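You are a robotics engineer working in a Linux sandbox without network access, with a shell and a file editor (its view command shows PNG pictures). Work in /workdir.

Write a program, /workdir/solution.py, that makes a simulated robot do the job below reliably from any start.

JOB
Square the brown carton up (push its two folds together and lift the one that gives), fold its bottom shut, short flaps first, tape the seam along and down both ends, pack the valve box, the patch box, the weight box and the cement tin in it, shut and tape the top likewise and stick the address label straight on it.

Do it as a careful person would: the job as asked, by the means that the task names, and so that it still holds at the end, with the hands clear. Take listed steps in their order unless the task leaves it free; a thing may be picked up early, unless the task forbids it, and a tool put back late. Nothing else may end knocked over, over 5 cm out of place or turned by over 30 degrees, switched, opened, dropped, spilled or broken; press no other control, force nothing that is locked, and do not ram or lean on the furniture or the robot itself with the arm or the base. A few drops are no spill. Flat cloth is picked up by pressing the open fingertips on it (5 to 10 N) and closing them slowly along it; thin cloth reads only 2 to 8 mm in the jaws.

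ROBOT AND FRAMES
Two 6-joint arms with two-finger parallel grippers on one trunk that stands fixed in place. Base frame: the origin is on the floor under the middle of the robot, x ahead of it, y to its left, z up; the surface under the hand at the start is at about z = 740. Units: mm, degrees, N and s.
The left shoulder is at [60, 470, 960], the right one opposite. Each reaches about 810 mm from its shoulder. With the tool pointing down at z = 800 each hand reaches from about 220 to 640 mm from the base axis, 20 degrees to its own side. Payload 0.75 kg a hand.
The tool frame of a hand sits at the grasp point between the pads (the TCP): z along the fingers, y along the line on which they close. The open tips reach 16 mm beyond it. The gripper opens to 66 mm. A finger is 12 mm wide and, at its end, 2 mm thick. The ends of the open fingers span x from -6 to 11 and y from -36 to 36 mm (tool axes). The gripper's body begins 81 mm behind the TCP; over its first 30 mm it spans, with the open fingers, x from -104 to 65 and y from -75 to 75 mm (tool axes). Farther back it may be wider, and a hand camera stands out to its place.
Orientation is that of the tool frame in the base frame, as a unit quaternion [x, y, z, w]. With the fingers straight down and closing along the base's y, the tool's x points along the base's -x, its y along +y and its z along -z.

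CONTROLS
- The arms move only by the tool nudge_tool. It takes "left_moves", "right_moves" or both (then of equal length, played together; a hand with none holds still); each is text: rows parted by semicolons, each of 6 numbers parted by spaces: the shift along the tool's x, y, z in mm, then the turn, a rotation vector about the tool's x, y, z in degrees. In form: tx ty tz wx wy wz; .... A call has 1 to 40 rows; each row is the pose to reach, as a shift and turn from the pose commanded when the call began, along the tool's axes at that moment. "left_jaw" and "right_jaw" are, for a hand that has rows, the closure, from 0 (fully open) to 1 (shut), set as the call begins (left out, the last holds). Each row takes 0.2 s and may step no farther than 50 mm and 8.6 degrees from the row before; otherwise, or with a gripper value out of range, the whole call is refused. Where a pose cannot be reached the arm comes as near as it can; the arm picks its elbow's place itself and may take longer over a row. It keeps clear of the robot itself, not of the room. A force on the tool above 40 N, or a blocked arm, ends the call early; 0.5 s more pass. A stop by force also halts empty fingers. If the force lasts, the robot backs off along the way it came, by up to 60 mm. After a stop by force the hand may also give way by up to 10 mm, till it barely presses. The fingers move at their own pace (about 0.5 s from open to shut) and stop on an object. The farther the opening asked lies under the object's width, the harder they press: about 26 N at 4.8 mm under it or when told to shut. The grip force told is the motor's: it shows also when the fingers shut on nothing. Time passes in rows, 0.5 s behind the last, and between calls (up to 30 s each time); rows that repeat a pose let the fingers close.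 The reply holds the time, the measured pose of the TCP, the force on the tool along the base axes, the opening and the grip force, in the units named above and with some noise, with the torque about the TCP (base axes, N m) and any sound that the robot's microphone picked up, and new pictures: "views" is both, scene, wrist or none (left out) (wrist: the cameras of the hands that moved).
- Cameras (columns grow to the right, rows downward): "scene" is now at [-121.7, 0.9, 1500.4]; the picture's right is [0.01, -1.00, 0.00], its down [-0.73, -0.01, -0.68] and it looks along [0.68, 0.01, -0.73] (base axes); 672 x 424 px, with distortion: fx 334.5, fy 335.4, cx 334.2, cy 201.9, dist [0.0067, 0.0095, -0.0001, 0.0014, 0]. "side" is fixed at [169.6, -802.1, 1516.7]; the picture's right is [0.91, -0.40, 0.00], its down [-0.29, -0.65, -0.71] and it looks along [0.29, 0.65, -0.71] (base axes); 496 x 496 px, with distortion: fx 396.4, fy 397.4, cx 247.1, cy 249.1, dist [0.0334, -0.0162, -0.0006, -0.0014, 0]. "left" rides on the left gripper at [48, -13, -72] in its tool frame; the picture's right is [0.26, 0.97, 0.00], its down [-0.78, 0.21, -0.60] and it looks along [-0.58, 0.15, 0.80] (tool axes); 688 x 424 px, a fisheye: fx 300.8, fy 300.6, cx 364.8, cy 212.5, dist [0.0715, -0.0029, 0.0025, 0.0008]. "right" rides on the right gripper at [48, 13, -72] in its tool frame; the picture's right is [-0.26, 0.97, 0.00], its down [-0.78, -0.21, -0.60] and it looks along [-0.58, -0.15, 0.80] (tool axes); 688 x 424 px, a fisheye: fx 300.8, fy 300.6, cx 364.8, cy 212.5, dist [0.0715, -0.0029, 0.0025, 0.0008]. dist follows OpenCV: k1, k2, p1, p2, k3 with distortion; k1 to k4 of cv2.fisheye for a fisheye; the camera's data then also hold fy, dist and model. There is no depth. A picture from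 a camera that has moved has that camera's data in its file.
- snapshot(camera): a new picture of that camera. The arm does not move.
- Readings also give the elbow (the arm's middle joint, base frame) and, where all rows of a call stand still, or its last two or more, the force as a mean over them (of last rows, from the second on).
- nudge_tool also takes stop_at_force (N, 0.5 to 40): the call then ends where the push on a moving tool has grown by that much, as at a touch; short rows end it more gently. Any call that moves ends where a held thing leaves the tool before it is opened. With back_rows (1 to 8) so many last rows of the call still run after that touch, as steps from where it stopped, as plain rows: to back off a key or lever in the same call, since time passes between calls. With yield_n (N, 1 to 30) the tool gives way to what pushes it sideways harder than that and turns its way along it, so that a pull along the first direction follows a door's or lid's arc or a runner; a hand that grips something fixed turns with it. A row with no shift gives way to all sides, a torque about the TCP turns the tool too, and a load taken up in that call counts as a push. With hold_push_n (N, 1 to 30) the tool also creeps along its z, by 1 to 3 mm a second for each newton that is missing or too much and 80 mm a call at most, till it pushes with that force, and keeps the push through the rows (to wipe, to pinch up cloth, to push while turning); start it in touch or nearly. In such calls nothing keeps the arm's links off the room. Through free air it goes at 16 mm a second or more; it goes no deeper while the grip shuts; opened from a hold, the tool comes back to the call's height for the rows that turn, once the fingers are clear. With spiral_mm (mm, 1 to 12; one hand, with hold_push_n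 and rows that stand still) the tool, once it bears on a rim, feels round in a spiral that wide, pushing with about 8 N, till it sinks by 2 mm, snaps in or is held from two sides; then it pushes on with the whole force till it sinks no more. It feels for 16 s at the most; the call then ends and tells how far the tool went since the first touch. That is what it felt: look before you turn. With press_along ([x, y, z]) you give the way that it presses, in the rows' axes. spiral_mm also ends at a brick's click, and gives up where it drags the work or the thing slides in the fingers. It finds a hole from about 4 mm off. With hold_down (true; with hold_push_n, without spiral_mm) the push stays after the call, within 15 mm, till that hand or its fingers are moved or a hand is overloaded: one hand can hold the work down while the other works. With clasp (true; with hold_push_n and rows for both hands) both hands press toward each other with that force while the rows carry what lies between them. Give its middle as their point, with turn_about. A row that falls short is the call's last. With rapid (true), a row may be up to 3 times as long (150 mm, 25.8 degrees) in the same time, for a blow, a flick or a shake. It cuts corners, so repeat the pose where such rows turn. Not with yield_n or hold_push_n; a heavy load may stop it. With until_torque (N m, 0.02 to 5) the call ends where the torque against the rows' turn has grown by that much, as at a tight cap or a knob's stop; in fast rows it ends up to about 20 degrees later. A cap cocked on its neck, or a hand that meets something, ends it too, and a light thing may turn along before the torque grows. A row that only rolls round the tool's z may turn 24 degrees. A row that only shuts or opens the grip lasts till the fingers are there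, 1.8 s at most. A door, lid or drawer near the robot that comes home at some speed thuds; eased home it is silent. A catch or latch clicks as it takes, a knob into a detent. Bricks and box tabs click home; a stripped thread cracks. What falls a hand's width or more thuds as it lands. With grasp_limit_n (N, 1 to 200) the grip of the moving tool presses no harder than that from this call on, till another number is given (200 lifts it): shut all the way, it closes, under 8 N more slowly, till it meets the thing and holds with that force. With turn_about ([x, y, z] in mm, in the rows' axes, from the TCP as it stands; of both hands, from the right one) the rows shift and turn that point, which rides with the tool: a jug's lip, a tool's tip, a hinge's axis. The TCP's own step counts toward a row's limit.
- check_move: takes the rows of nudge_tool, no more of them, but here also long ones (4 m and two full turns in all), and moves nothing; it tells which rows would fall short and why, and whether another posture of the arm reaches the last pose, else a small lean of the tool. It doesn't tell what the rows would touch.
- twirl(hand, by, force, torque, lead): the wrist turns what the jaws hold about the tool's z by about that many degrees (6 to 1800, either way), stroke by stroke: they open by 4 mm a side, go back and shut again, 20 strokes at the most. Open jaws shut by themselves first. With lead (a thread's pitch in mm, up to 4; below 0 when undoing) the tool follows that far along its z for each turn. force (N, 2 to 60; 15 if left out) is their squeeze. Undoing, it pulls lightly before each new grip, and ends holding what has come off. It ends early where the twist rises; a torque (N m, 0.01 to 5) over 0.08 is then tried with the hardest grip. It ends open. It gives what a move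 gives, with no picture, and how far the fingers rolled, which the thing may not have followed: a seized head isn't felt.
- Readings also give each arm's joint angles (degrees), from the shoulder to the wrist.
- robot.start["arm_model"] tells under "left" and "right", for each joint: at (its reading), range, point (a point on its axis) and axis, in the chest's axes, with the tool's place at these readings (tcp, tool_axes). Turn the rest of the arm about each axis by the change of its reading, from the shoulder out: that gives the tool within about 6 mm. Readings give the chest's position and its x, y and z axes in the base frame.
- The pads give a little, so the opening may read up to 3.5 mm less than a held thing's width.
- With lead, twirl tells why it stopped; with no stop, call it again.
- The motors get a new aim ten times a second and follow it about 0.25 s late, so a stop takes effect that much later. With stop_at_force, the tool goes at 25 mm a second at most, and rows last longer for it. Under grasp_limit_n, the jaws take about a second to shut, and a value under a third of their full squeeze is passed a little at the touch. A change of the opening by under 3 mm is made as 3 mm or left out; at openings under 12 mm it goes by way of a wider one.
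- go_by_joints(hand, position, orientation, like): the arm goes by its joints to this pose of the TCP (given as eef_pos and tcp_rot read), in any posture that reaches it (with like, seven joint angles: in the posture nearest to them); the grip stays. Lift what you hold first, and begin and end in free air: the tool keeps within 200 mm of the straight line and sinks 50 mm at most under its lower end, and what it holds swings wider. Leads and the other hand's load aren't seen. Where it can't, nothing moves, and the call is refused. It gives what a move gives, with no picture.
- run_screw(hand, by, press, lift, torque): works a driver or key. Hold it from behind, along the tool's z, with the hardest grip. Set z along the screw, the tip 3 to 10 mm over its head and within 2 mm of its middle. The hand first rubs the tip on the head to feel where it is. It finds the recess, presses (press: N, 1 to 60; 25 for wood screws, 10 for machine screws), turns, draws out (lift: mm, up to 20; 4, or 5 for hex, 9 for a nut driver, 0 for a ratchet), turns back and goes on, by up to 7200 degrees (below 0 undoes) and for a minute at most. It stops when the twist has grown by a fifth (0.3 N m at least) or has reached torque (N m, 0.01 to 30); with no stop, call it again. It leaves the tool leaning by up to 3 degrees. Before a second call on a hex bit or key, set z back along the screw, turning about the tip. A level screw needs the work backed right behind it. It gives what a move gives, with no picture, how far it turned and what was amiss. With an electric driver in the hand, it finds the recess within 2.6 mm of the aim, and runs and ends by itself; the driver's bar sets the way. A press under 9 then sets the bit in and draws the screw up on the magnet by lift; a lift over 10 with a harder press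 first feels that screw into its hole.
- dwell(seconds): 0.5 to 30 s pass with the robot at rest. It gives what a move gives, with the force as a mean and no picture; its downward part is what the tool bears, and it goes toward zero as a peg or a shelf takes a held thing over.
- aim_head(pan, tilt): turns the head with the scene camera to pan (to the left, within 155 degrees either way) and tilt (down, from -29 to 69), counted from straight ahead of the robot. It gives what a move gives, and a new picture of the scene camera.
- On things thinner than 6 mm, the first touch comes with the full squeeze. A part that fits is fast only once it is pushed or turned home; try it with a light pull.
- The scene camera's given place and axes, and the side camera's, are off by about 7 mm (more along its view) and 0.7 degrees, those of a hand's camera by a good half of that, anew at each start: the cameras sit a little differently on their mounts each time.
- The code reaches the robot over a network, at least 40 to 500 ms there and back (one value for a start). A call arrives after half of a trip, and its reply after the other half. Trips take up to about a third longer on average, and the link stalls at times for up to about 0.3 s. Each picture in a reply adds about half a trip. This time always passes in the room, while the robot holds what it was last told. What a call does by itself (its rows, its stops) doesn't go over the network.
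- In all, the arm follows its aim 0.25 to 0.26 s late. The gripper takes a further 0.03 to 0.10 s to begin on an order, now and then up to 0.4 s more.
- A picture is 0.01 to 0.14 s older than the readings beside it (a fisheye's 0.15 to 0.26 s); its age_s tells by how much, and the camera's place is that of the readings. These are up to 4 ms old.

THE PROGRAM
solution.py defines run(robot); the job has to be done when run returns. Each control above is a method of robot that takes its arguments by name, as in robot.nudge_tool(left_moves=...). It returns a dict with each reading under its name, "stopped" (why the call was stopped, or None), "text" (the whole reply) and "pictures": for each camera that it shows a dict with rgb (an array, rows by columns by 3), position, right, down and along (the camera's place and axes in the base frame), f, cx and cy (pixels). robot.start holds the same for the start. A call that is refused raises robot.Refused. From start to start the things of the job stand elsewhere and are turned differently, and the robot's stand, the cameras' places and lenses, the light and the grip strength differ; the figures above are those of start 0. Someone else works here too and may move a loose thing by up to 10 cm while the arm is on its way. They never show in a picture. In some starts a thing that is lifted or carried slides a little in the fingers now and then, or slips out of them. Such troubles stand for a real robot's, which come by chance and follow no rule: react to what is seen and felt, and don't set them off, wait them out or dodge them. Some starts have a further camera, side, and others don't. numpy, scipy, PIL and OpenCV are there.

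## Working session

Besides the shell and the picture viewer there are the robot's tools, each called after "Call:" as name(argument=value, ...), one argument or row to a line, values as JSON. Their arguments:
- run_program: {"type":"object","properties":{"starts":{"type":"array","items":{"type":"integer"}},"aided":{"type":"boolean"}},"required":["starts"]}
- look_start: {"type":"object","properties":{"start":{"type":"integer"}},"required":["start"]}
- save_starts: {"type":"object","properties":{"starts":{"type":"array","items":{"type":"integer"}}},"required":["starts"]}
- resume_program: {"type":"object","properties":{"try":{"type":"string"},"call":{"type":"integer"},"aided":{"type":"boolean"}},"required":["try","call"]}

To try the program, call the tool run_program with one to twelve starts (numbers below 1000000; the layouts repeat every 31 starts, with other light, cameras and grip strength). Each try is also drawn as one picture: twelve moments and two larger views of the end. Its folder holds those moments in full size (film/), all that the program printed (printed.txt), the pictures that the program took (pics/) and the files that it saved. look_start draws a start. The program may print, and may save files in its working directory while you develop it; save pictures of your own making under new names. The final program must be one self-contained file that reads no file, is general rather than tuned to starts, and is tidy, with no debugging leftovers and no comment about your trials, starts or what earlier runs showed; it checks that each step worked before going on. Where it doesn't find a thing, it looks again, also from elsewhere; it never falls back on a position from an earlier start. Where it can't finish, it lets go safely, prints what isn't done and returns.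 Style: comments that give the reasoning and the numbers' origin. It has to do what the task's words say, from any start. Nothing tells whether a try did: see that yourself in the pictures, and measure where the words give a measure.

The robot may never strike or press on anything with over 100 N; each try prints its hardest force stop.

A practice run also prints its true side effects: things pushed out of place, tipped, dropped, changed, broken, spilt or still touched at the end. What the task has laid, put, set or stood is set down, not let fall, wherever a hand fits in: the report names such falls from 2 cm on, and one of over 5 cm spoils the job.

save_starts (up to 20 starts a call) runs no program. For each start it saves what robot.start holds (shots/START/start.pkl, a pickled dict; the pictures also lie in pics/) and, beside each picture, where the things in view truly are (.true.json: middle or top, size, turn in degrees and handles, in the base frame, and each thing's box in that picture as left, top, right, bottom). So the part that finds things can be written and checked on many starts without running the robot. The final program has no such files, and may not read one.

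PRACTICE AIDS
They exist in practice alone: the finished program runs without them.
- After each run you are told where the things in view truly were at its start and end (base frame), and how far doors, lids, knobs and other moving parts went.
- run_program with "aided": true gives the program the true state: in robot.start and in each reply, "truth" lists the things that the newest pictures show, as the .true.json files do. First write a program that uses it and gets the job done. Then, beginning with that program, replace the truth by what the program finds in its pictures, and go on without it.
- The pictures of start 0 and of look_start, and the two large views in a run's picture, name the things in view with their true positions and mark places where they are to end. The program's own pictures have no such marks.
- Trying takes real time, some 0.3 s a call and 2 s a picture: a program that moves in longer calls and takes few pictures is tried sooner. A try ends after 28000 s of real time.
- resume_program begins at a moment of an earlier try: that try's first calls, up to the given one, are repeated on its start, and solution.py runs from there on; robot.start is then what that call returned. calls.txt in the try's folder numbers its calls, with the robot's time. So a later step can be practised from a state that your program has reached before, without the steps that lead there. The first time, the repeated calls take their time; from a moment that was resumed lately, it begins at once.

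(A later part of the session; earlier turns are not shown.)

```bash
cd /workdir; cat src/f_moves.py
```

```text
# ---------------------------------------------------------------- the hands' poses for each step
# flat is the frame on the bench under the flat carton's left fold; top is that of the opened carton (see tube).

def flat_balls(flat):
    return points_as_balls(dots(flat_model((*flat[:2, 3], yaw_of(flat)))[0][:4], [12, 18, 12, 18])[0] - 4 * Z, 6)


def carton_balls(top, depth, above):
    """The carton's walls, from depth under the frame to above over it."""
    rim = [(x, y) for x in np.linspace(-84, 84, 7) for y in np.linspace(-119, 119, 9) if abs(x) == 84 or abs(y) == 119]
    return placed(top, np.array([(x, y, z, 6) for x, y in rim for z in np.linspace(6 - depth, above - 6, 8)]))


def on_flat(point, height):
    """The right hand's shut fingertips on the flat carton; steep, so that the pads are on the card."""
    return tips((*point[:2], TABLE + 13 + height), lean(12, Y), Y)


def dragged(flat, point, shift):
    """The flat carton's frames as a fingertip drags it: it swings in behind the finger like a trailer.

    Its friction acts as if spread 135 mm round a point 185 mm from the left fold (from drags at nine points)."""
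    frames, count = [flat], math.ceil(norm(shift) / 15)
    for k in range(count):
        lever = point + shift * k / count - at(frames[-1], (0, -185, 0))
        turn = math.degrees(np.cross(lever, shift / count)[2] / (135 ** 2 + lever @ lever))
        frames.append(pose(point + shift * (k + 1) / count, rot(Z, turn)) @ pose(-point - shift * k / count) @ frames[-1])
    return frames


def at_left_fold(flat, out, height, slant=22):
    return flat @ tips((0, out, height), lean(slant, -Y), -Y)


def at_right_fold(flat, out, height):
    return flat @ tips((0, -FLAT_LONG - out, height), lean(25, Y), Y)


def raising(flat, angle):
    """The right fingers carry the raised fold round its wall's lower hinge.

    Only a push toward the other fold opens the carton without tipping it, so the fingers come upright and take the
    fold on their sides. They aim some way into it, as the arm gives 1 mm for each newton."""
    along = lean(np.interp(angle, (15, 40, 60), (25, 0, -8)), Y)
    fold = vec(0, -241 - 170 * cos(angle) + np.interp(angle, (15, 40, 90), (19, 9, 3)), 5 + 170 * sin(angle))
    return flat @ tips(fold + np.interp(angle, (40, 80), (2, 14)) * along, along, Y)


def shearing(base, angle, out=0, back=False):
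    """One hand's tips low on one wall, the other's high on the other: the pair bends the lying carton over.
    base is the frame under the middle of the wall that it lies on."""
    left, right = (150, 85) if back else (90, 155)
    return {L: base @ tips((0, 120 + out - left * cos(angle), 2 + left * sin(angle)), lean(72, -Y), -Y),
            R: base @ tips((0, -120 - out - right * cos(angle), 2 + right * sin(angle)), lean(65 if back else 10, Y), Y)}


def lying_spot(flat):
    """The carton is let slide to the right as it is bent over, so that the left hand needs no more room."""
    return flat @ pose(-170 * Y)


def squaring_paths(flat):
    bent = [shearing(flat @ pose(-120 * Y), 90), shearing(lying_spot(flat), 135), shearing(lying_spot(flat), 85, 30)]
    return {L: [at_left_fold(flat, 10, 70), at_left_fold(flat, 10, 6), at_left_fold(flat, 2, 9, 50)] + [b[L] for b in bent],
            R: [at_right_fold(flat, 14, 70), at_right_fold(flat, 14, 7)] + [raising(flat, a) for a in (20, 40, 60, 90)] + [b[R] for b in bent]}


def on_long_flap(side, angle, radius, along, off=0.0):
    return vec(side * (HALF_SHORT - radius * sin(angle) + off * cos(angle)), along, radius * cos(angle) + off * sin(angle))


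def pushing_short(top, hand, angle, off=3.5):
    """Both open fingertips on the outside of the short flap at that hand's end, 60 mm from its hinge."""
    side = -MIRROR[hand]
    point = (0, side * (HALF_LONG - 60 * sin(angle) + off * cos(angle)), 60 * cos(angle) + off * sin(angle) - SHORT_DROP)
    return top @ tips(point, lean(35, -side * Y), side * Y)


def wedging(top, height):
    """The right hand's open fingers between the short flaps' edges. The lean lifts its mount over the far long flap."""
    return top @ tips((5, 0, height), lean(10, X), X)


def pinching(top, angle, depth=22):
    """The left hand takes the far long flap by its left edge, so that a roll of the wrist folds it."""
    return top @ tips(on_long_flap(1, angle, 66, 120 - depth), -Y, vec(-sin(angle), 0, cos(angle)))


def straddling(top, angle, along, off=-1.0):
    """The right hand's open fingers lie across the seam: one tip folds the near long flap, the other ends on the far one."""
    return top @ tips(on_long_flap(-1, angle, HALF_SHORT - OPEN / 2, along, off) + OPEN / 2 * X, lean(10, Y), -Y)


def holding_seam(top, height):
    """The left hand's open fingers, one on each long flap; it leans far over to leave the gun room."""
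    return top @ tips((0, 20, height), lean(50, -Y), -Z)


def holding_aside(top, height):
    """The left hand's shut fingers on the far long flap, near its hinge and clear of the gun's way."""
    return top @ tips((66, 68, height), lean(60, vec(-1, -1.2, 0)), Z)


def on_handle(slant, twist=0, along=-192, height=-5):
    """The right hand on the gun's handle, in the gun's frame. A pinch can't keep the gun from tipping; so the hand
    slants toward the nose, and the handle's tail comes to rest against the palm."""
    return pose((along, 33, height), rot(Z, twist) @ axes(lean(slant, X), -Y))


def rolling(top, along, height, pitch, across=0.0):
    """The gun's frame with its roller over the seam. At pitch 0 its nose points to the carton's -y, at 90 down.
    At the carton's ends the handle swings a little toward the robot, or the arm would not reach."""
    return top @ pose((across, along, height), rot(Z, 8 * cos(pitch)) @ axes(-X, x=-Y * cos(pitch) - Z * sin(pitch)))


def gun_path(gun):
    """Look, approach, grip and lift. The jaws may come a little askew, to keep the wrist's roll off its end."""
    def path(twist):
        tool = gun @ on_handle(12, twist)
        return [shifted(tool, gun[:3, :3] @ (60, 10, 150)), backed(tool, 60), tool, shifted(tool, 170 * Z)]
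    return max(map(path, (0, 4, -4, 8, -8, 12, -12)), key=lambda poses: min(8, ease(R, poses, 1)))


def laying_down(gun, hold):
    """The gun hangs nose down, so its nose comes on the bench first, and the hand then sinks round that point."""
    tool, nose = gun_path(gun)[2], vec(8, 0, -27)
    flat = tool @ inv(on_handle(12))
    return [pose(at(flat @ pose(nose, rot(Y, s * (hold[0] - 12))), (hold[2], 33, hold[3]) - nose), tool[:3, :3])
            for s in np.linspace(1, 0, 7)]


def on_fallen_gun(gun, along, slant, facing):
    """facing: whether the tool's y is the gun's (1) or against it (-1)."""
    return pose(at(gun, (along, 33, 0)) - 5 * Z, axes(lean(slant, gun[:3, 0]), facing * gun[:3, 1]))


def pulling(gun, home, slant, facing):
    """Slides a fallen gun some way toward its place."""
    tool, way = on_fallen_gun(gun, -184, slant, facing), at(home, -140 * X) - at(gun, -184 * X)
    return [backed(tool, 110), tool, shifted(tool, min(100, norm(way)) * unit(way))]


def fetching(gun, home, along, slant, facing, extra_turn):
    """A fallen gun is taken by its handle's tail, so that it swings down to hang. It can then be turned about the
    plumb line and be laid down with the right side up: the hand slants, which leaves the nose ahead, and sinks round it.
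    extra_turn: 0, or 360 to turn the other way round."""
    tool, reach = on_fallen_gun(gun, along, slant, facing), 10 - along
    nose = at(home, (10, 33, 0))
    arc = [pose(nose + reach * (Z * sin(a) - home[:3, 0] * cos(a)) - (5 + 17 * sin(a)) * Z, axes(lean(tilt, home[:3, 0]), facing * home[:3, 1]))
           for a, tilt in zip((76, 65, 50, 35, 20, 10, 0), (35, 35, 30, 25, 20, 15, 10))]
    up, over = shifted(tool, (reach + 40) * Z), shifted(arc[0], 60 * Z)
    turn = wrap(yaw_of(home) + 90 - math.degrees(math.atan2(gun[1, 1], gun[0, 1])), 360)
    turn -= math.copysign(extra_turn, turn)
    swing = [pose(blend(up, over, s)[:3, 3], rot(Z, s * turn) @ up[:3, :3]) for s in np.linspace(0, 1, 9)]
    return [backed(tool, 110), tool] + swing + [over] + arc


def shoving(axis, out):
    """Both hands against the end walls; low down, they come more from above so as to stay over the robot's stand."""
    low = np.interp(axis[2, 3] - TABLE, (80, 160), (1, 0))
    return {L: axis @ tips((HALF_LONG + 3 + out) * Y, lean(78 - 21 * low, -Y), X),
            R: axis @ tips(-(HALF_LONG + 3 + out) * Y, lean(78 - 12 * low, Y), Z)}


def truing(axis, twist, out):
    """The left hand's two tips lie across an end wall and twist it; the right hand holds against them."""
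    return {L: axis @ pose((HALF_LONG + 3 + out) * Y, rot(Z, twist)) @ tips((0, 0, 0), lean(78, -Y), Z), R: shoving(axis, out)[R]}


def turning(axis, roll, out):
    """Both hands roll with the carton, as in a lathe; the left's mount swings over the top, clear of bench and stand.
    Fingertips that slant by more than some 12 degrees are slippery, so both come nearly square.
    The right hand tips over its two as it rolls, so that it comes a little from above both before and after."""
    return {L: axis @ tips((HALF_LONG + 3 + out) * Y, lean(80, -Y), rot(Y, roll - 145) @ X),
            R: axis @ pose(r=rot(Y, roll)) @ tips(-(HALF_LONG + 3 + out) * Y, lean(90 - 8 * cos(roll), Y), Z)}


def at_level(top, height):
    return level(*top[:2, 3], yaw_of(top), TABLE + height)


def turning_steps(top, first=180):
    """The axis lies 75 mm from the carton's bottom, which keeps the turning hand off the bench before and after."""
    steps = [(115 if first == 180 else 88, first)] + [(190, roll) for roll in range(first, -1, -15)] + [(88, 0), (73, 0)]
    return [(at_level(top, height), roll) for height, roll in steps]


def standing_path(lying, standing):
    """The right hand takes the upper long flap's edge and tips the carton up over its far lower edge, then turns it.
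    At first it points a little down, to stay over the robot's own stand."""
    yaw, path = math.degrees(math.atan2(-lying[0, 1], lying[1, 1])), []
    for share in np.linspace(0, 1, 21):
        angle, way = 90 * min(1, share / 0.75), max(0, share - 0.4) / 0.6
        turn = rot(Z, yaw + way * (yaw_of(standing) - yaw)) @ rot(Y, angle - 90)
        place = (1 - way) * at(lying, -51 * Z) + way * standing[:3, 3] + 51 * turn[:, 2]
        top = pose((*place[:2], TABLE + (HALF_SHORT + 2) * cos(angle) + ON_FLAPS * sin(angle)), turn)
        path.append(top @ tips((HALF_SHORT, 0, FLAP - 24), lean(max(0, 10 - angle), -X), Y))
    # The way out leans toward the shoulder, as the arm is nearly stretched.
    return [backed(path[0], 55)] + path + [top @ tips((HALF_SHORT, 0, FLAP + 22), lean(14, X), Y)]


def grasps(good):
    """(slant, tool pose in the good's frame): across its width, the pads' middle over its middle, the mount up."""
    height = max(good.size[2] - 24, 11)
    for yaw in range(0, 360, 30 if good.round else 180):
        way = vec(cos(yaw), sin(yaw), 0)
        for slant in (12, 24, 0, 36):
            yield slant, tips(height * Z + 11 * sin(slant) * way, lean(slant, way), way)


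def taking(tool):
    """Look, approach, grip and lift. From straight behind the grasp the good would be at the picture's edge."""
    return [tool @ pose((22, 0, -105)), backed(tool, 45), tool, shifted(tool, 80 * Z)]


# Each good's place on the carton's floor (across, along) and the hand's slant there. They stand side by side, as
# the short flaps dip into the carton when they are folded. The slants keep the hand's body between the flaps.
SLOTS = {VALVE: (33, -54, 30), PATCH: (33, 38, 6), WEIGHT: (-33, 38, 6), TIN: (-33, -54, 30)}


def packing_path(top, good, grasp):
    """From over the flaps at the left end, till the good's lowest edge is on the floor, which is two cards thick."""
    across, along, slant = SLOTS[good.name]
    turn = top[:3, :3] @ rot(Y, -math.copysign(17, across)) @ axes(lean(slant, -Y), x=Y)
    corners = at(inv(grasp), good.corners) @ turn.T
    tool = pose((*(at(top, (across, along, 0)) - corners.mean(0))[:2], TABLE + 7 - corners[:, 2].min()), turn)
    over = pose(at(top, (0, 25, tool[2, 3] + 210 - top[2, 3])), top[:3, :3] @ axes(lean(max(slant, 20), -Y), x=Y))
    return [over, shifted(tool, 80 * Z), tool]


def good_balls(good):
    a, b, h = good.size
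    if good.round:
        return points_as_balls(ring(0, 0, 15, (10, h - 10), 8), 10)
    return points_as_balls(grid(np.linspace(8 - a / 2, a / 2 - 8, 5), np.linspace(8 - b / 2, b / 2 - 8, 3), (8, h - 8)), 9)


def on_label(slant, twist, across=0.0):
    """The left hand on the label's free end, 15 mm in, with that end bent up by slant. In the label's frame."""
    way = vec(cos(twist), sin(twist), 0)
    return pose((15 - LABEL_HALF[0], across, 0), rot(Y, slant)) @ tips((0, 0, 0), way, np.cross(Z, way))


def peeling(label, slant, twist):
    """Look, approach, pinch and peel."""
    tool = label @ on_label(slant, twist)
    return [shifted(backed(tool, 50), 60 * Z), backed(tool, 30), tool] + [shifted(tool, label[:3, :3] @ d) for d in ((5, 0, 45), (10, 0, 130))]


def label_place(top):
    """As on the picture board: in the middle of one flap, lengthwise."""
    return top @ level(42, 0, -90, 2)


def sticking(top, twist, across=0.0):
    """The label hangs 12 degrees steeper than the fingers. Its far edge is set down first, and the hand sinks round it.
    With less than 30 degrees of slant the lower finger's root would meet the carton before its tip."""
    tool, free = on_label(30, twist, across), 2 * LABEL_HALF[0] - 15
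    path = [label_place(top) @ shifted(tool, free * vec(1.04 - cos(angle), 0, sin(angle))) for angle in (42, 34, 24, 14, 4)]
    return [shifted(path[0], 25 * Z)] + path


def dabbing(top, along, height):
    """The right hand's fingertips on the label."""
    return label_place(top) @ tips((along, 0, height), lean(25, -X), -X)
```

```bash
cd /workdir; cat src/c_robot.py
```

```text
# ---------------------------------------------------------------- self-calibration
# The wrists' readings are off by degrees and the cameras sit a little askew. Both stay so for the whole job,
# so they are found once: the rays to a feature that two pictures share have to meet.

# Hand poses for it (x, y off the middle, z, lean ahead, lean inward, roll), varied so that every joint turns.
# The bench lies to the right, so the middle is at y = -60.
SURVEY = ((330, 330, 960, 0.0, 0.0, -60), (450, 340, 930, 0.6, 0.1, 0), (460, 200, 1000, 0.5, 0.9, 60),
          (300, 170, 930, 0.1, 0.7, -50), (380, 150, 1010, 0.0, 0.3, 40), (500, 280, 980, 0.9, 0.4, -40),
          (300, 360, 900, 0.3, 0.7, 70), (400, 260, 900, -0.1, 0.0, 10))
# Unknowns, with the spreads that the robot's description gives: joints and camera mount of each arm, head camera.
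ARM_SPREAD = [0.7] * 3 + [4.0] * 3 + [4.0] * 3 + [0.3] * 3
SPREAD = np.array(ARM_SPREAD + ARM_SPREAD + [6.0] * 3 + [0.6] * 3)
FIRST = {L: 0, R: 12, "scene": 24}


def survey_pose(hand, k):
    x, y, z, ahead, inward, roll = SURVEY[k]
    m = MIRROR[hand]
    return pose((x, -m * y - 60, z), axes(vec(ahead, m * inward, -1), Y) @ rot(Z, m * roll))


def true_camera(errors, name, given, q):
    e = errors[FIRST[name]:]
    if name == "scene":
        return given @ pose(e[:3], rotv(e[3:6]))
    return fk(name, q + e[:6]) @ inv(fk(name, q)) @ given @ pose(e[6:9], rotv(e[9:12]))


def shared_features(views):
    """For features seen in two pictures: the pictures' numbers and the rays in the cameras' axes."""
    sift = cv2.SIFT_create(1500, contrastThreshold=0.02)
    found = []
    for view in views:
        points, words = sift.detectAndCompute(cv2.cvtColor(view.rgb, cv2.COLOR_RGB2GRAY), None)
        found.append((view.ray([p.pt for p in points]) @ view.pose[:3, :3], words))
    shared = []
    for i, j in itertools.combinations(range(len(views)), 2):
        pairs = [a for a, b in cv2.BFMatcher().knnMatch(found[i][1], found[j][1], k=2) if a.distance < 0.75 * b.distance]
        a, b = found[i][0][[p.queryIdx for p in pairs]], found[j][0][[p.trainIdx for p in pairs]]
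        # A feature that stays put in the picture is on the hand itself.
        keep = (a[:, 2] > 0.3) & (b[:, 2] > 0.3) & (np.linalg.norm(a - b, axis=1) > 0.01)
        a, b = a[keep], b[keep]
        if len(a) >= 15:
            agree = cv2.findEssentialMat(a[:, :2] / a[:, 2:], b[:, :2] / b[:, 2:], np.eye(3), cv2.RANSAC, 0.999, 0.004)[1]
            keep = [] if agree is None else np.flatnonzero(agree.ravel())
            if len(keep) >= 12:
                shared += [(i, j, a[k], b[k]) for k in keep[::1 + len(keep) // 80]]
    if len(shared) < 500:
        raise Trouble("too few features to calibrate by")
    return [np.array(column) for column in zip(*shared)]


def calibrate(shots):
    """shots: (camera, view as given, joint readings). Returns the errors and the median miss in pixels."""
    first, second, rays_a, rays_b = shared_features([view for _, view, _ in shots])

    def misses(errors):
        c = np.array([true_camera(errors, name, view.pose, q) for name, view, q in shots])
        a = np.einsum("nij,nj->ni", c[first, :3, :3], rays_a)
        b = np.einsum("nij,nj->ni", c[second, :3, :3], rays_b)
        base = c[second, :3, 3] - c[first, :3, 3]
        na, nb = np.cross(base, a), np.cross(base, b)
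        return 300 * np.sum(na * b, 1) / np.sqrt(np.sum(na * na + nb * nb, 1))

    errors = np.zeros(len(SPREAD))
    # False matches count for less and less.
    for scale, bound in ((8.0, np.arcsinh), (4.0, np.tanh), (1.0, np.tanh)):
        errors = least_squares(lambda e: np.r_[scale * bound(misses(e) / scale), 0.7 * e / SPREAD], errors, max_nfev=20).x
    return errors, float(np.median(np.abs(misses(errors))))


# ---------------------------------------------------------------- the robot

OPEN = 66.0
TIP = 16.0      # the fingertips reach this far beyond the TCP
# The hand cameras' nominal places; only used to aim them.
CAMERA = {hand: pose((48, 13 * m, -72), axes((-0.58, -0.15 * m, 0.80), vec(-0.78, -0.21 * m, -0.60))) for hand, m in MIRROR.items()}


def tips(point, along, mount):
    """The tool pose with its fingertips at point, its fingers along a direction and its wide mount toward another."""
    r = axes(along, x=-np.asarray(mount, float))
    return pose(np.asarray(point, float) - TIP * r[:, 2], r)


def eye_at(hand, eye, target, down):
    """The tool pose whose camera is at eye and has target 17 degrees above its axis, well clear of the fingers."""
    return pose(eye, axes(np.subtract(target, eye), np.asarray(down, float)) @ rot(X, -17)) @ inv(CAMERA[hand])


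def softness(hand, q):
    """Per joint: how far it sags, and by how much friction holds it back (degrees, fitted to readings of free moves)."""
    elbow, wrist, tool = links(hand, q)
    shoulder, out = SHOULDER[hand], rot(Z, MIRROR[hand] * q[0])[:, 0]
    masses = (elbow + wrist) / 2 + wrist + 110 * tool[:3, 2]
    on_shoulder = ((shoulder + elbow) / 2 + masses - 3 * shoulder) @ out / 1000
    on_elbow = (masses - 2 * elbow) @ out / 1000
    return vec(0, 1.55 * on_shoulder, 0.7 * on_elbow, 0, 0, 0), vec(0.2, 0.62 + 0.5 * abs(on_shoulder), 0.46, 0.3, 0.3, 0.3)


class Arm:
    """aim is the true pose that is wanted; told is what the controller got, with sag, friction and errors allowed for."""

    def __init__(self, hand):
        self.hand = hand
        self.side, self.bias = np.zeros(6), np.zeros(6)
        self.jaw, self.load, self.load_width, self.adrift = OPEN, None, 0.0, True
        self.q = self.pose = self.read = self.aim = self.told = self.force = self.width = None

    def take(self, reply):
        h = self.hand
        self.read = pose(reply[h + "_eef_pos"], Rotation.from_quat(reply[h + "_tcp_rot"]).as_matrix())
        self.q = np.delete(np.array(reply[h + "_joint angles"], float), 2) + ZERO[h]
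        self.pose = fk(h, self.q)
        self.force, self.width = np.array(reply[h + "_ft_force"], float), reply[h + "_grip_width"]

    def carry(self, balls):
        """Notes that the jaws hold something. balls: its shape in the tool's frame."""
        self.load, self.load_width = balls, self.width

    def lag(self, way):
        """By how many mm the hand trails its aim in that direction; the arm gives 0.4 to 2 mm for each newton."""
        return (self.aim - self.pose)[:3, 3] @ unit(way)

    def halt(self):
        """The controller's aim is now near where the hand has got to; only a joint move makes it known exactly again."""
        self.aim, self.told, self.bias, self.adrift = self.pose.copy(), self.read.copy(), np.zeros(6), True

    def aimed_joints(self):
        q = ik(self.hand, self.aim, self.q)
        return self.q if q is None else q

    def order(self, q, before):
        """The joint readings to ask for, so that the arm gets from before to q."""
        self.side = np.clip(self.side + (q - before) / 0.15, -1, 1)
        self.bias = self.bias * np.exp(-np.abs(q - before).max() / 40)
        sag, friction = softness(self.hand, q)
        return q - ZERO[self.hand] - sag + self.side * friction + self.bias


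class Bot:
    def __init__(self, robot):
        self.robot = robot
        self.arm = {hand: Arm(hand) for hand in (L, R)}
        self.errors = np.zeros(len(SPREAD))
        self.casts = {}
        self.reply, self.heard = None, []
        self.take(robot.start)
        for arm in self.arm.values():
            arm.halt()

    def take(self, reply):
        self.reply = reply
        self.heard += re.findall(r"\w+", " ".join(re.findall(r"heard:(.*)", reply.get("text", ""))))
        for arm in self.arm.values():
            if arm.hand + "_eef_pos" in reply:
                arm.take(reply)
            # After any stop the controller holds both arms where they are.
            if reply.get("stopped"):
                arm.halt()

    def call(self, control, **arguments):
        try:
            self.take(getattr(self.robot, control)(**arguments))
        except self.robot.Refused as refusal:
            raise Trouble(f"{control} was refused: {refusal}") from None
        stopped = str(self.reply.get("stopped") or "")
        for hand, arm in self.arm.items():
            if arm.load is not None and (arm.width < arm.load_width - 12 or f"{hand} hand): the held thing left" in stopped):
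                arm.load = None
                raise Trouble(f"the {hand} hand has lost what it held")
        if stopped:
            raise Trouble(f"a move was {stopped}")
        short = re.findall(r"(left|right) hand out of reach", self.reply.get("text", "")) if control == "nudge_tool" else []
        for hand in short:
            self.arm[hand].halt()
        if short:
            raise Trouble(f"the {short[0]} arm fell short")

    def jump(self, hand, q):
        """Goes by the joints: the only way to bend the wrist the other way."""
        arm = self.arm[hand]
        order = arm.order(q, arm.q)
        told = fk(hand, order)
        self.call("go_by_joints", hand=hand, position=told[:3, 3].tolist(), like=np.insert(order, 2, 0).tolist(),
                  orientation=Rotation.from_matrix(told[:3, :3]).as_quat().tolist())
        arm.aim, arm.told, arm.adrift = fk(hand, q), told, False

    def send(self, paths, jaws=None, rest=0, **options):
        """Plays the hands' poses together, one a row, and then rests for some rows. jaws: openings in mm."""
        count = max(map(len, paths.values())) + rest
        paths = {hand: (list(path) + [path[-1]] * count)[:count] for hand, path in paths.items()}
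        orders = {}
        for hand, path in paths.items():
            arm = self.arm[hand]
            first = arm.aimed_joints()
            joints = follow(hand, path, first)
            if joints is None:
                raise Trouble(f"the {hand} arm can't reach {path[-1][:3, 3].round()}")
            orders[hand] = [arm.told] + [fk(hand, arm.order(q, before)) for before, q in zip([first] + joints, joints)]
        for hand, opening in (jaws or {}).items():
            self.arm[hand].jaw = opening
            options[hand + "_jaw"] = float(np.clip(1 - opening / OPEN, 0, 1))
        rows = []
        for k in range(count):
            parts = max(len(between(order[k], order[k + 1], 49, 8.4)) for order in orders.values())
            rows += [(k, {hand: blend(order[k], order[k + 1], (i + 1) / parts) for hand, order in orders.items()}) for i in range(parts)]
        for begin in range(0, len(rows), 40):
            batch = rows[begin:begin + 40]
            for hand in paths:
                arm = self.arm[hand]
                steps = [inv(arm.told) @ row[hand] for _, row in batch]
                options[hand + "_moves"] = ";".join(" ".join(f"{v:.3f}" for v in (*t[:3, 3], *logr(t[:3, :3]))) for t in steps)
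                arm.told, arm.aim = batch[-1][1][hand], paths[hand][batch[-1][0]]
            self.call("nudge_tool", **options)

    def move(self, goals, mm=30, deg=6, **options):
        """Straight lines to a pose, or through a list of them; the hands pass their corners together."""
        goals = {hand: [self.arm[hand].aim] + (goal if isinstance(goal, list) else [goal]) for hand, goal in goals.items()}
        paths = {hand: [] for hand in goals}
        for k in range(1, max(map(len, goals.values()))):
            legs = {hand: (goal[min(k, len(goal)) - 1], goal[min(k, len(goal) - 1)]) for hand, goal in goals.items()}
            count = max(len(between(a, b, mm, deg)) for a, b in legs.values())
            for hand, (a, b) in legs.items():
                paths[hand] += [blend(a, b, (i + 1) / count) for i in range(count)]
        self.send(paths, **options)

    def shift(self, shifts, **options):
        self.move({hand: shifted(self.arm[hand].aim, d) for hand, d in shifts.items()}, **options)

    def settle(self, *hands):
        """Makes up for what friction has left. Only for hands in free air: in touch it would press."""
        for hand in hands:
            arm = self.arm[hand]
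            miss = arm.aimed_joints() - arm.q
            off = np.abs(miss) > 0.12
            arm.bias = arm.bias + miss * (off & (miss * arm.side > 0))
            arm.side = np.where(off, np.sign(miss), arm.side)
        self.send({hand: [self.arm[hand].aim] for hand in hands}, rest=1)

    def press(self, steps, gives, most=12):
        """Moves hands on step by step till each trails by its give, or reads 30 N: at 40 the controller would stop."""
        def bears(hand):
            arm = self.arm[hand]
            return arm.lag(steps[hand]) > (gives[hand] if norm(arm.force) < 30 else 2)

        for _ in range(most):
            steps = {hand: step for hand, step in steps.items() if not bears(hand)}
            if not steps:
                return
            self.shift(steps, mm=3)
        raise Trouble("a hand meets nothing where it should")

    def grip(self, jaws, rows=4, **options):
        self.send({hand: [self.arm[hand].aim] * rows for hand in jaws}, jaws, **options)

    def raw_view(self, camera):
        self.call("snapshot", camera=camera)
        return View(self.reply["pictures"][camera])

    def see(self, camera="scene"):
        view = self.raw_view(camera)
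        view.pose = true_camera(self.errors, camera, view.pose, self.arm[camera].q - ZERO[camera] if camera in self.arm else None)
        view.tone = view.tone - self.casts[camera]
        return view

    def survey(self):
        for hand, arm in self.arm.items():
            self.jump(hand, arm.q)
        self.call("aim_head", pan=-8, tilt=52)
        shots = []
        for k in range(len(SURVEY)):
            self.send({hand: joint_line(hand, arm.aimed_joints(), ik(hand, survey_pose(hand, k), arm.q))
                       for hand, arm in self.arm.items()}, rest=2)
            shots += [(hand, self.raw_view(hand), arm.q) for hand, arm in self.arm.items()]
            if k == 1:
                shots.append(("scene", self.raw_view("scene"), None))
        self.errors, miss = calibrate(shots)
        if miss > 1.0:
            raise Trouble("the cameras' pictures don't agree")
        for hand, arm in self.arm.items():
            zero, aimed = self.errors[FIRST[hand]:][:6], arm.aimed_joints()
            ZERO[hand], arm.q, arm.aim = zero, arm.q + zero, fk(hand, aimed + zero)
            arm.pose = fk(hand, arm.q)
        for name, view, q in shots:
            view.pose = true_camera(self.errors, name, view.pose, q)
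        self.casts = {camera: colour_cast([view for name, view, _ in shots if name == camera]) for camera in FIRST}


def joint_line(hand, a, b):
    """The tool's poses while the joints go evenly from a to b, a row apart."""
    fine = [fk(hand, a + (b - a) * k / 12) for k in range(13)]
    count = max(1, math.ceil(12 * max(max(d / 42, r / 7.5) for d, r in map(gap, fine, fine[1:]))), math.ceil(np.abs(b - a).max() / 12))
    return [fk(hand, a + (b - a) * (k + 1) / count) for k in range(count)]
```

```bash
cd /workdir; cat src/e_room.py; cat build.py; cat devtail.py
```

```text
# ---------------------------------------------------------------- what is where, and keeping clear of it

# The hand as balls (x, y, z, radius in the tool's frame), from the sizes given and from pictures of it.
# A finger thickens from 2 mm at its end to 42 mm; its balls are (x, how far outside the pad, z, radius).
FINGER = [(x, out, z, r) for out, z, r in ((0, 13, 3), (3.5, 2, 4.5), (6.5, -12, 7)) for x in (-3, 8)] + [(2, 10, -32, 12), (0, 14, -58, 18)]
BODY = [(50, 0, -98, 16), (-45, 0, -112, 22), (-83, 0, -113, 22), (0, 0, -135, 38), (0, 0, -190, 40)]
# The gun with its roll, in its own frame.
GUN_BALLS = np.array([(0, 0, 0, 27), (-40, 22, 0, 30), (-105, 59, 0, 58), (-150, 10, 0, 30), (-230, 33, 0, 22), (-280, 33, 0, 22)], float)


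def placed(t, balls):
    return np.column_stack([at(t, balls[:, :3]), balls[:, 3]])


def hand_balls(hand, poses, opening=OPEN):
    own = [(x, s * (opening / 2 + out), z, r) for s in (1, -1) for x, out, z, r in FINGER] + BODY + [(50, 13 * MIRROR[hand], -76, 16)]
    # The fingers' carriages stand out beyond their rail as they open.
    own += [(x, s * max(41, 27 + opening / 2), -96, 16) for x in (-10, 10) for s in (-1, -0.5, 0, 0.5, 1)]
    return np.vstack([placed(t, np.array(own, float)) for t in poses])


def arm_balls(arm, q):
    elbow, wrist, tool = links(arm.hand, q)
    forearm = [(*(elbow + s * (wrist - elbow)), 42) for s in np.linspace(0, 0.85, 6)] + [(*wrist_motor(arm.hand, q), 32)]
    return np.vstack([forearm, hand_balls(arm.hand, [tool], arm.jaw)] + ([] if arm.load is None else [placed(tool, arm.load)]))


def points_as_balls(points, radius=0.0):
    return np.column_stack([points, np.full(len(points), radius)])


class Solid:
    """An upright box in a frame, from corner low to corner high, with its upright edges rounded by round_by."""

    def __init__(self, frame, low, high, round_by=0.0):
        self.into = inv(frame @ pose(np.add(low, high) / 2))
        self.half = np.subtract(high, low) / 2 - (round_by, round_by, 0)
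        self.round_by = round_by

    def clearance(self, balls):
        d = np.abs(at(self.into, balls[:, :3])) - self.half
        flat = np.hypot(*np.maximum(d[:, :2], 0).T) + np.minimum(d[:, :2].max(1), 0) - self.round_by
        away = np.hypot(np.maximum(flat, 0), np.maximum(d[:, 2], 0)) + np.minimum(np.maximum(flat, d[:, 2]), 0)
        return float(np.min(away - balls[:, 3], initial=999))


def good_solid(good):
    a, b, h = good.size
    return Solid(good.frame, (-a / 2, -b / 2, 0), (a / 2, b / 2, h), a / 2 * good.round)


def carton_solid(top, above):
    return Solid(top, (-95, -130, TABLE - top[2, 3]), (95, 130, above))


def gun_solids(frame):
    return [Solid(frame, (-159, 5, -29), (-51, 113, 29), 54), Solid(frame, (-295, 20, -29), (-160, 46, 18)),
            Solid(frame, (-180, -12, -29), (12, 32, 26))]


def feeder_solids(label):
    return [Solid(label, (-34, -60, -75), (86, 60, 2)), Solid(label, (-58, -39, -3), (0, 39, 2))]


class Room:
    """solids holds a list of Solid under each name."""

    def __init__(self):
        self.front = self.left = None
        self.solids = {"stand": [Solid(np.eye(4), (-400, -900, 0), (STAND_EDGE, 900, STAND_TOP))]}

    def clearance(self, balls, skip=(), only=None):
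        names = [name for name in only or self.solids if name in self.solids and name not in skip]
        return min((solid.clearance(balls) for name in names for solid in self.solids[name]), default=999.0)

    def map_bench(self, view, known):
        """Finds the bench's front and left edges, and whatever else stands on it. known: point clouds to leave out."""
        xs, ys = np.arange(190, 670, 5.0), np.arange(-950, 750, 5.0)
        pixels = view.pixel(grid(xs, ys, [TABLE])).reshape(len(xs), len(ys), 2)
        wood = colour_mask(view, "wood").astype(np.uint8)
        for points in known:
            cv2.fillConvexPoly(wood, cv2.convexHull(view.pixel(points).round().astype(np.int32)), 1)
        bare = (view.read(pixels, wood) > 0) & view.holds(pixels)
        bare = cv2.morphologyEx(bare.astype(np.uint8), cv2.MORPH_OPEN, disc(5)) > 0
        # The top's front face is wood too, and seems to add a little.
        self.front = np.median(xs[bare[:, np.abs(ys + 200) < 300].argmax(0)]) + 5
        self.left = np.median(ys[::-1][bare[xs > self.front + 20, ::-1].argmax(1)])
        # The picture board and the stock cartons stand at the bench's back; nothing of the job lies as far.
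        self.solids["back"] = [Solid(np.eye(4), (self.front + 422, -1200, 0), (1200, 900, 1150))]
        taken = ~bare & (xs > self.front + 20)[:, None] & (ys < self.left - 15) & (ys > self.left - 1280)
        taken = cv2.morphologyEx(cv2.morphologyEx(taken.astype(np.uint8), cv2.MORPH_OPEN, disc(5)), cv2.MORPH_CLOSE, disc(9))
        self.solids["spares"] = []
        for contour in cv2.findContours(taken, cv2.RETR_EXTERNAL, cv2.CHAIN_APPROX_NONE)[0]:
            if cv2.contourArea(contour) > 80:
                points = np.column_stack([xs[contour[:, 0, 1]], ys[contour[:, 0, 0]], np.full(len(contour), TABLE)])
                middle, radius = cv2.minEnclosingCircle(np.float32(points[:, :2]))
                # A patch includes the bench that the thing hides; a spare roll of tape is taken at its real size.
                x, miss = fit_outline(view, view.pixel(points), lambda x: ring(*x, 54, (TABLE, TABLE + 48)), [middle], 99)
                if miss < 9:
                    middle, radius = x, 57
                self.solids["spares"].append(Solid(level(*middle, 0), (-radius, -radius, 0), (radius, radius, 50), radius))


def aside(q, bend):
    """The wrist 1300 mm up and near the shoulder: there the hand clears the open carton however it is turned."""
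    return np.r_[10, -15, 95, q[3], math.copysign(bend, q[4]), q[5]]


def detours(hand, q):
    """Postures to pass through on the way to or from q: lifted, drawn in, and aside with the wrist bent either way."""
    lifted = [ik(hand, shifted(fk(hand, q), (-back, 0, up)), q) for back, up in ((0, 70), (0, 160), (60, 160), (100, 260))]
    drawn_in = [np.r_[q[0], shoulder, 95, aside(q, bend)[3:]] for shoulder in (-15, -35) for bend in (q[4], 90)]
    found = lifted + drawn_in + [q - vec(0, 20, 0, 0, 0, 0), aside(q, q[4]), aside(q, 25)]
    return [p for p in found if p is not None and p[4] * q[4] > 0 and slack_of_joints(hand, p) > 0] + [aside(q, 25) * (1, 1, 1, 1, -1, 1)]


class Mover(Bot):
    """The robot in its room: it finds ways that touch nothing."""

    def __init__(self, robot):
        super().__init__(robot)
        self.room = Room()

    def room_for(self, hand, q):
        """How near the arm comes to anything, the bench and the other arm included."""
        balls = arm_balls(self.arm[hand], q)
        other = self.arm[R if hand == L else L]
        others = arm_balls(other, other.q)
        apart = np.linalg.norm(balls[:, None, :3] - others[:, :3], axis=2) - balls[:, 3:] - others[:, 3]
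        return min(self.room.clearance(balls), apart.min(), np.min(balls[:, 2] - balls[:, 3]) - TABLE)

    def route(self, hand, start, goal):
        """The shortest chain of postures that leaves 25 mm of room, or else nearly as much as there is at its ends."""
        stops = [start, goal] + detours(hand, start) + detours(hand, goal)
        far = np.abs(np.array(stops)[:, None] - stops).max(2)

        @functools.cache
        def room(i, j):
            a, b = stops[i], stops[j]
            # The controller picks the way on which the wrist bends over; it is only sure where no other joint moves.
            if a[4] * b[4] < 0 and np.delete(a - b, 4).any():
                return -999
            return min(self.room_for(hand, a + (b - a) * s) for s in np.linspace(0, 1, 2 + int(far[i, j] // 4)))

        most = min(25, room(0, 0) - 3, room(1, 1) - 3)
        for wanted in (most, min(most, 12), min(most, 5)):
            queue, reached = [(0, 0, [0])], set()
            while queue:
                _, length, way = heapq.heappop(queue)
                last = way[-1]
                if last not in reached and (last == 0 or room(way[-2], last) >= wanted):
                    if last == 1:
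                        return [stops[k] for k in way]
                    reached.add(last)
                    for k in set(range(len(stops))) - reached:
                        heapq.heappush(queue, (length + far[last, k] + far[k, 1], length + far[last, k] + 10, way + [k]))
        raise Trouble(f"no free way for the {hand} arm")

    def go(self, hand, goal):
        """To the joint angles goal."""
        arm = self.arm[hand]
        if arm.adrift:
            self.jump(hand, arm.q)
        route = self.route(hand, arm.aimed_joints(), goal)
        poses = []
        for a, b in zip(route, route[1:]):
            if a[4] * b[4] > 0:
                poses += joint_line(hand, a, b)
            else:
                self.send({hand: poses})
                self.jump(hand, b)
                poses = []
        self.send({hand: poses})

    def travel(self, hand, path, bend=None):
        """To the first of the poses, in a posture that carries through all of them."""
        now = self.arm[hand].q
        options = [(slack, q) for slack, q in ways(hand, path, bend) if slack > -2]
        if not options:
            raise Trouble(f"the {hand} arm can't reach {path[0][:3, 3].round()}")
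        self.go(hand, max(options, key=lambda o: min(o[0], 10) - 0.01 * np.abs(o[1] - now).sum())[1])

    def clear_off(self, *hands):
        """High up and out of the head camera's view of the bench."""
        for hand in hands:
            self.go(hand, aside(self.arm[hand].aimed_joints(), 45))

    def back_off(self, hand):
        """Out of touch after trouble, as far as the arm reaches. A level hand may be round a flap, and first draws
        back; any other goes straight up, as it would drag the carton otherwise."""
        arm = self.arm[hand]
        if arm.load is None and arm.jaw == 0:
            self.grip({hand: min(OPEN, arm.width + 20)})
        for way in [-35 * arm.aim[:3, 2]] * bool(arm.aim[2, 2] > -0.5) + [max(0, 1060 - arm.aim[2, 3]) * Z]:
            poses = between(arm.aim, shifted(arm.aim, way), 12)
            while poses and (ease(hand, poses, arm.q[4]) < -1 or self.room.clearance(hand_balls(hand, poses[-1:]), only=("stand",)) < 0):
                poses.pop()
            if poses:
                self.send({hand: poses})

    def look_from(self, hand, eyes, spot):
        """The hand's picture of a spot, from the first of the eyes that there are reach and room for, or None."""
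        def margin(tool):
            return min(ease(hand, [tool]), self.room.clearance(hand_balls(hand, [tool])) - 10)

        for eye in eyes:
            tool = max((eye_at(hand, eye, spot, (cos(roll), sin(roll), 0)) for roll in range(0, 360, 30)), key=margin)
            if margin(tool) > 5:
                self.travel(hand, [tool])
                self.grip({hand: OPEN}, 3)
                return self.see(hand)
        return None

    def views(self, hand, spots):
        """The head's picture; then, for as long as more are asked for, the hand's from over each spot (x, y)."""
        self.clear_off(hand)
        yield self.see()
        for spot in (vec(*spot, TABLE) for spot in spots):
            home = unit((SHOULDER[hand] - spot) * (1, 1, 0))
            view = self.look_from(hand, [spot + 340 * Z + off * home for off in (20, 70, 120, 170, 220)], spot)
            if view is not None:
                yield view
# build.py final | build.py dev [stop=K] [from=RUN[_start]:STAGE] [exp=file] [letgo=1]
import sys,glob,pickle,base64,zlib,re
src=''.join(open(f).read() for f in sorted(glob.glob('/workdir/src/*.py')))
opt=dict(a.split('=') for a in sys.argv[2:])
if sys.argv[1]=='final':
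    # lines that end in "# dev" are logging for development only
    src=''.join(l for l in src.splitlines(True) if not l.rstrip().endswith('# dev'))
else:
    res=None
    if 'from' in opt:
        r,k=opt['from'].split(':'); d=glob.glob('/workdir/runs/%s*'%r); assert len(d)==1,d
        b=open('%s/stage%02d.pkl'%(d[0],int(k)),'rb').read(); res=base64.b64encode(zlib.compress(b))
        print('resume try',d[0].split('/')[-1],'call',pickle.loads(b)[1])
    src+=open('/workdir/devtail.py').read()+'RESUME = %r\nSTOP = %s\nLETGO = %s\nTRIES = %s\n'%(res,opt.get('stop',99),opt.get('letgo',0),opt.get('tries',4))
    if 'exp' in opt: src+=open(opt['exp']).read()
open('/workdir/solution.py','w').write(src); compile(src,'solution.py','exec'); print(len(src.splitlines()),'lines')


# ======== development harness (not part of the final program)
import base64, pickle, time, traceback, zlib
np.set_printoptions(precision=1, suppress=True, linewidth=220)
LOG = open("log.txt", "w")
def log(*a):
    print("#%d" % Spy.n, *a, file=LOG); LOG.flush()
class Spy:
    n = 0; T = {}
    def __init__(s, robot):
        s.r = robot; s.start = robot.start; s.Refused = robot.Refused; s.note(robot.start)
    def note(s, o):
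        if o.get("pictures") and "truth" in o:
            Spy.T = {t["name"] + ("2" if t["name"] == "spare tape roll" and t["centre"][1] < -100 else ""): t for t in o["truth"]}
            pickle.dump(Spy.T, open("truth%03d.pkl" % Spy.n, "wb"))
    def __getattr__(s, name):
        def f(**k):
            try: o = getattr(s.r, name)(**k)
            except s.r.Refused as e:
                log("REFUSED", name, str(e)[:200]); raise
            Spy.n += 1; s.note(o)
            extra = [l for l in o["text"].split("\n") if not l.startswith(("t:", "left_", "right_", "chest", "head", "left joints", "right joints", "taken", "stop", "picture", "scene", "left:", "right:"))]
            if extra or o.get("stopped"): log(name, str(o.get("stopped") or "")[:90], " | ".join(extra)[:200], *([o[h + "_ft_force"] for h in (L, R)] if o.get("stopped") else []))
            return o
        return f
def freeze(o):
    if isinstance(o, (Spy, View)): return None
    if isinstance(o, dict): return {k: freeze(v) for k, v in o.items() if k != "reply"}
    if type(o) in (list, tuple): return type(o)(freeze(v) for v in o)
    if type(o).__name__ in globals() and hasattr(o, "__dict__"): return {"__class__": type(o).__name__, **freeze(vars(o))}
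    return o
def thaw(o):
    if isinstance(o, dict):
        d = {k: thaw(v) for k, v in o.items() if k != "__class__"}
        if "__class__" not in o: return d
        c = globals()[o["__class__"]]; x = c.__new__(c); vars(x).update(d); return x
    if type(o) in (list, tuple): return type(o)(thaw(v) for v in o)
    return o
def truth_carton(T):
    th = None
    for n, s in (("left", 1), ("right", 1), ("back", -1)):
        t = T.get("brown carton %s wall" % n)
        if t: th = t["now"] if s > 0 else 180 - t["now"]
    if th is None: th = 90
    c, s = cos(th), sin(th)
    v = vec(-c, s, 0); n = vec(s, c, 0)
    mid = {"front": -85 * v - 1.75 * Y, "back": 85 * v + 1.75 * Y, "left": 120 * X + 1.75 * n, "right": -120 * X - 1.75 * n}
    a, b = [], []
    for k, m in mid.items():
        t = T.get("brown carton" if k == "front" else "brown carton %s wall" % k)
        if t: a.append(m); b.append(t["centre"])
        for e, sg in (("top", 1), ("bottom", -1)):
            t = T.get("brown carton %s %s flap" % (k, e))
            if t: a.append(m + sg * Z * (51 if k in ("front", "back") else 47)); b.append(t["pivot"])
    if len(a) < 3: return None, th
    a, b = np.array(a), np.array(b, float)
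    r = Rotation.align_vectors(b - b.mean(0), a - a.mean(0))[0].as_matrix()
    return pose(b.mean(0) - r @ a.mean(0), r), th
def carton_words():
    T = Spy.T; K, th = truth_carton(T)
    if K is None: return "no carton in truth"
    fl = " ".join("%s%s=%d" % (k[0] if k != "back" else "k", e[0], T["brown carton %s %s flap" % (k, e)]["now"]) for e in ("bottom", "top") for k in ("left", "right", "front", "back") if "brown carton %s %s flap" % (k, e) in T)
    return "K %s yaw %.1f l_z %.2f h_z %.2f th %.0f %s" % (K[:3, 3], wrap(yaw_of(K) - 90, 180), K[2, 0], K[2, 2], th, fl)
def rep(tag="", hands=(L, R)):
    for h in hands:
        a = JOB.bot.arm[h]
        log(tag, h[0], "at", a.pose[:3, 3], "err", a.pose[:3, 3] - a.aim[:3, 3], logr(a.pose[:3, :3] @ a.aim[:3, :3].T), "F", a.force, "w", a.width)
def kt(tag=""):
    JOB.bot.see(); log(tag, carton_words())
_see = Bot.see
def see(self, camera="scene"):
    v = _see(self, camera)
    cv2.imwrite("s%03d_%s.png" % (Spy.n, camera), v.rgb[:, :, ::-1])
    pickle.dump(({k: x for k, x in vars(v).items() if k not in ("rgb", "tone")}, self.casts[camera], {h: a.pose for h, a in self.arm.items()}), open("s%03d_%s.pkl" % (Spy.n, camera), "wb"))
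    return v
Bot.see = see
_print = print
def print(*a, **k):
    if "file" not in k: log("PRINT", *a)
    _print(*a, **k)
def run(robot):
    global JOB
    spy = Spy(robot); first = 0
    if RESUME:
        first, Spy.n, zero, state = pickle.loads(zlib.decompress(base64.b64decode(RESUME)))
        ZERO.update(zero); JOB = thaw(state); JOB.bot.robot = spy; vars(JOB).setdefault("skew", 0); [vars(a).setdefault("adrift", False) for a in JOB.bot.arm.values()]; JOB.bot.heard = []; JOB.bot.take(robot.start)
    else:
        JOB = Job(spy)
    steps = JOB.steps()
    names = [w for w, _ in steps]
    for k in range(first, len(steps)):
        if k >= STOP: break
        t0 = time.process_time()
        try:
            JOB.attempt(steps[k][1], TRIES)
        except Exception as e:
            log("FAILED", k, names[k], repr(e), [(f.name, f.lineno) for f in traceback.extract_tb(e.__traceback__)][1:])
            _print("FAILED", k, names[k], repr(e)[:200])
            if isinstance(e, Trouble) and LETGO: JOB.let_go()
            return
        log("=== done", k, names[k], "cpu %.0f" % (time.process_time() - t0), "t", JOB.bot.reply.get("t"))
        pickle.dump((k + 1, Spy.n, dict(ZERO), freeze(JOB)), open("stage%02d.pkl" % (k + 1), "wb"))
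    _print("reached step", min(STOP, len(steps)))
    if "experiment" in globals():
        try: experiment(JOB)
        except Exception as e:
            log("FAILED experiment", repr(e), [(f.name, f.lineno) for f in traceback.extract_tb(e.__traceback__)][1:])
        pickle.dump((min(STOP, len(steps)), Spy.n, dict(ZERO), freeze(JOB)), open("stage99.pkl", "wb"))
```

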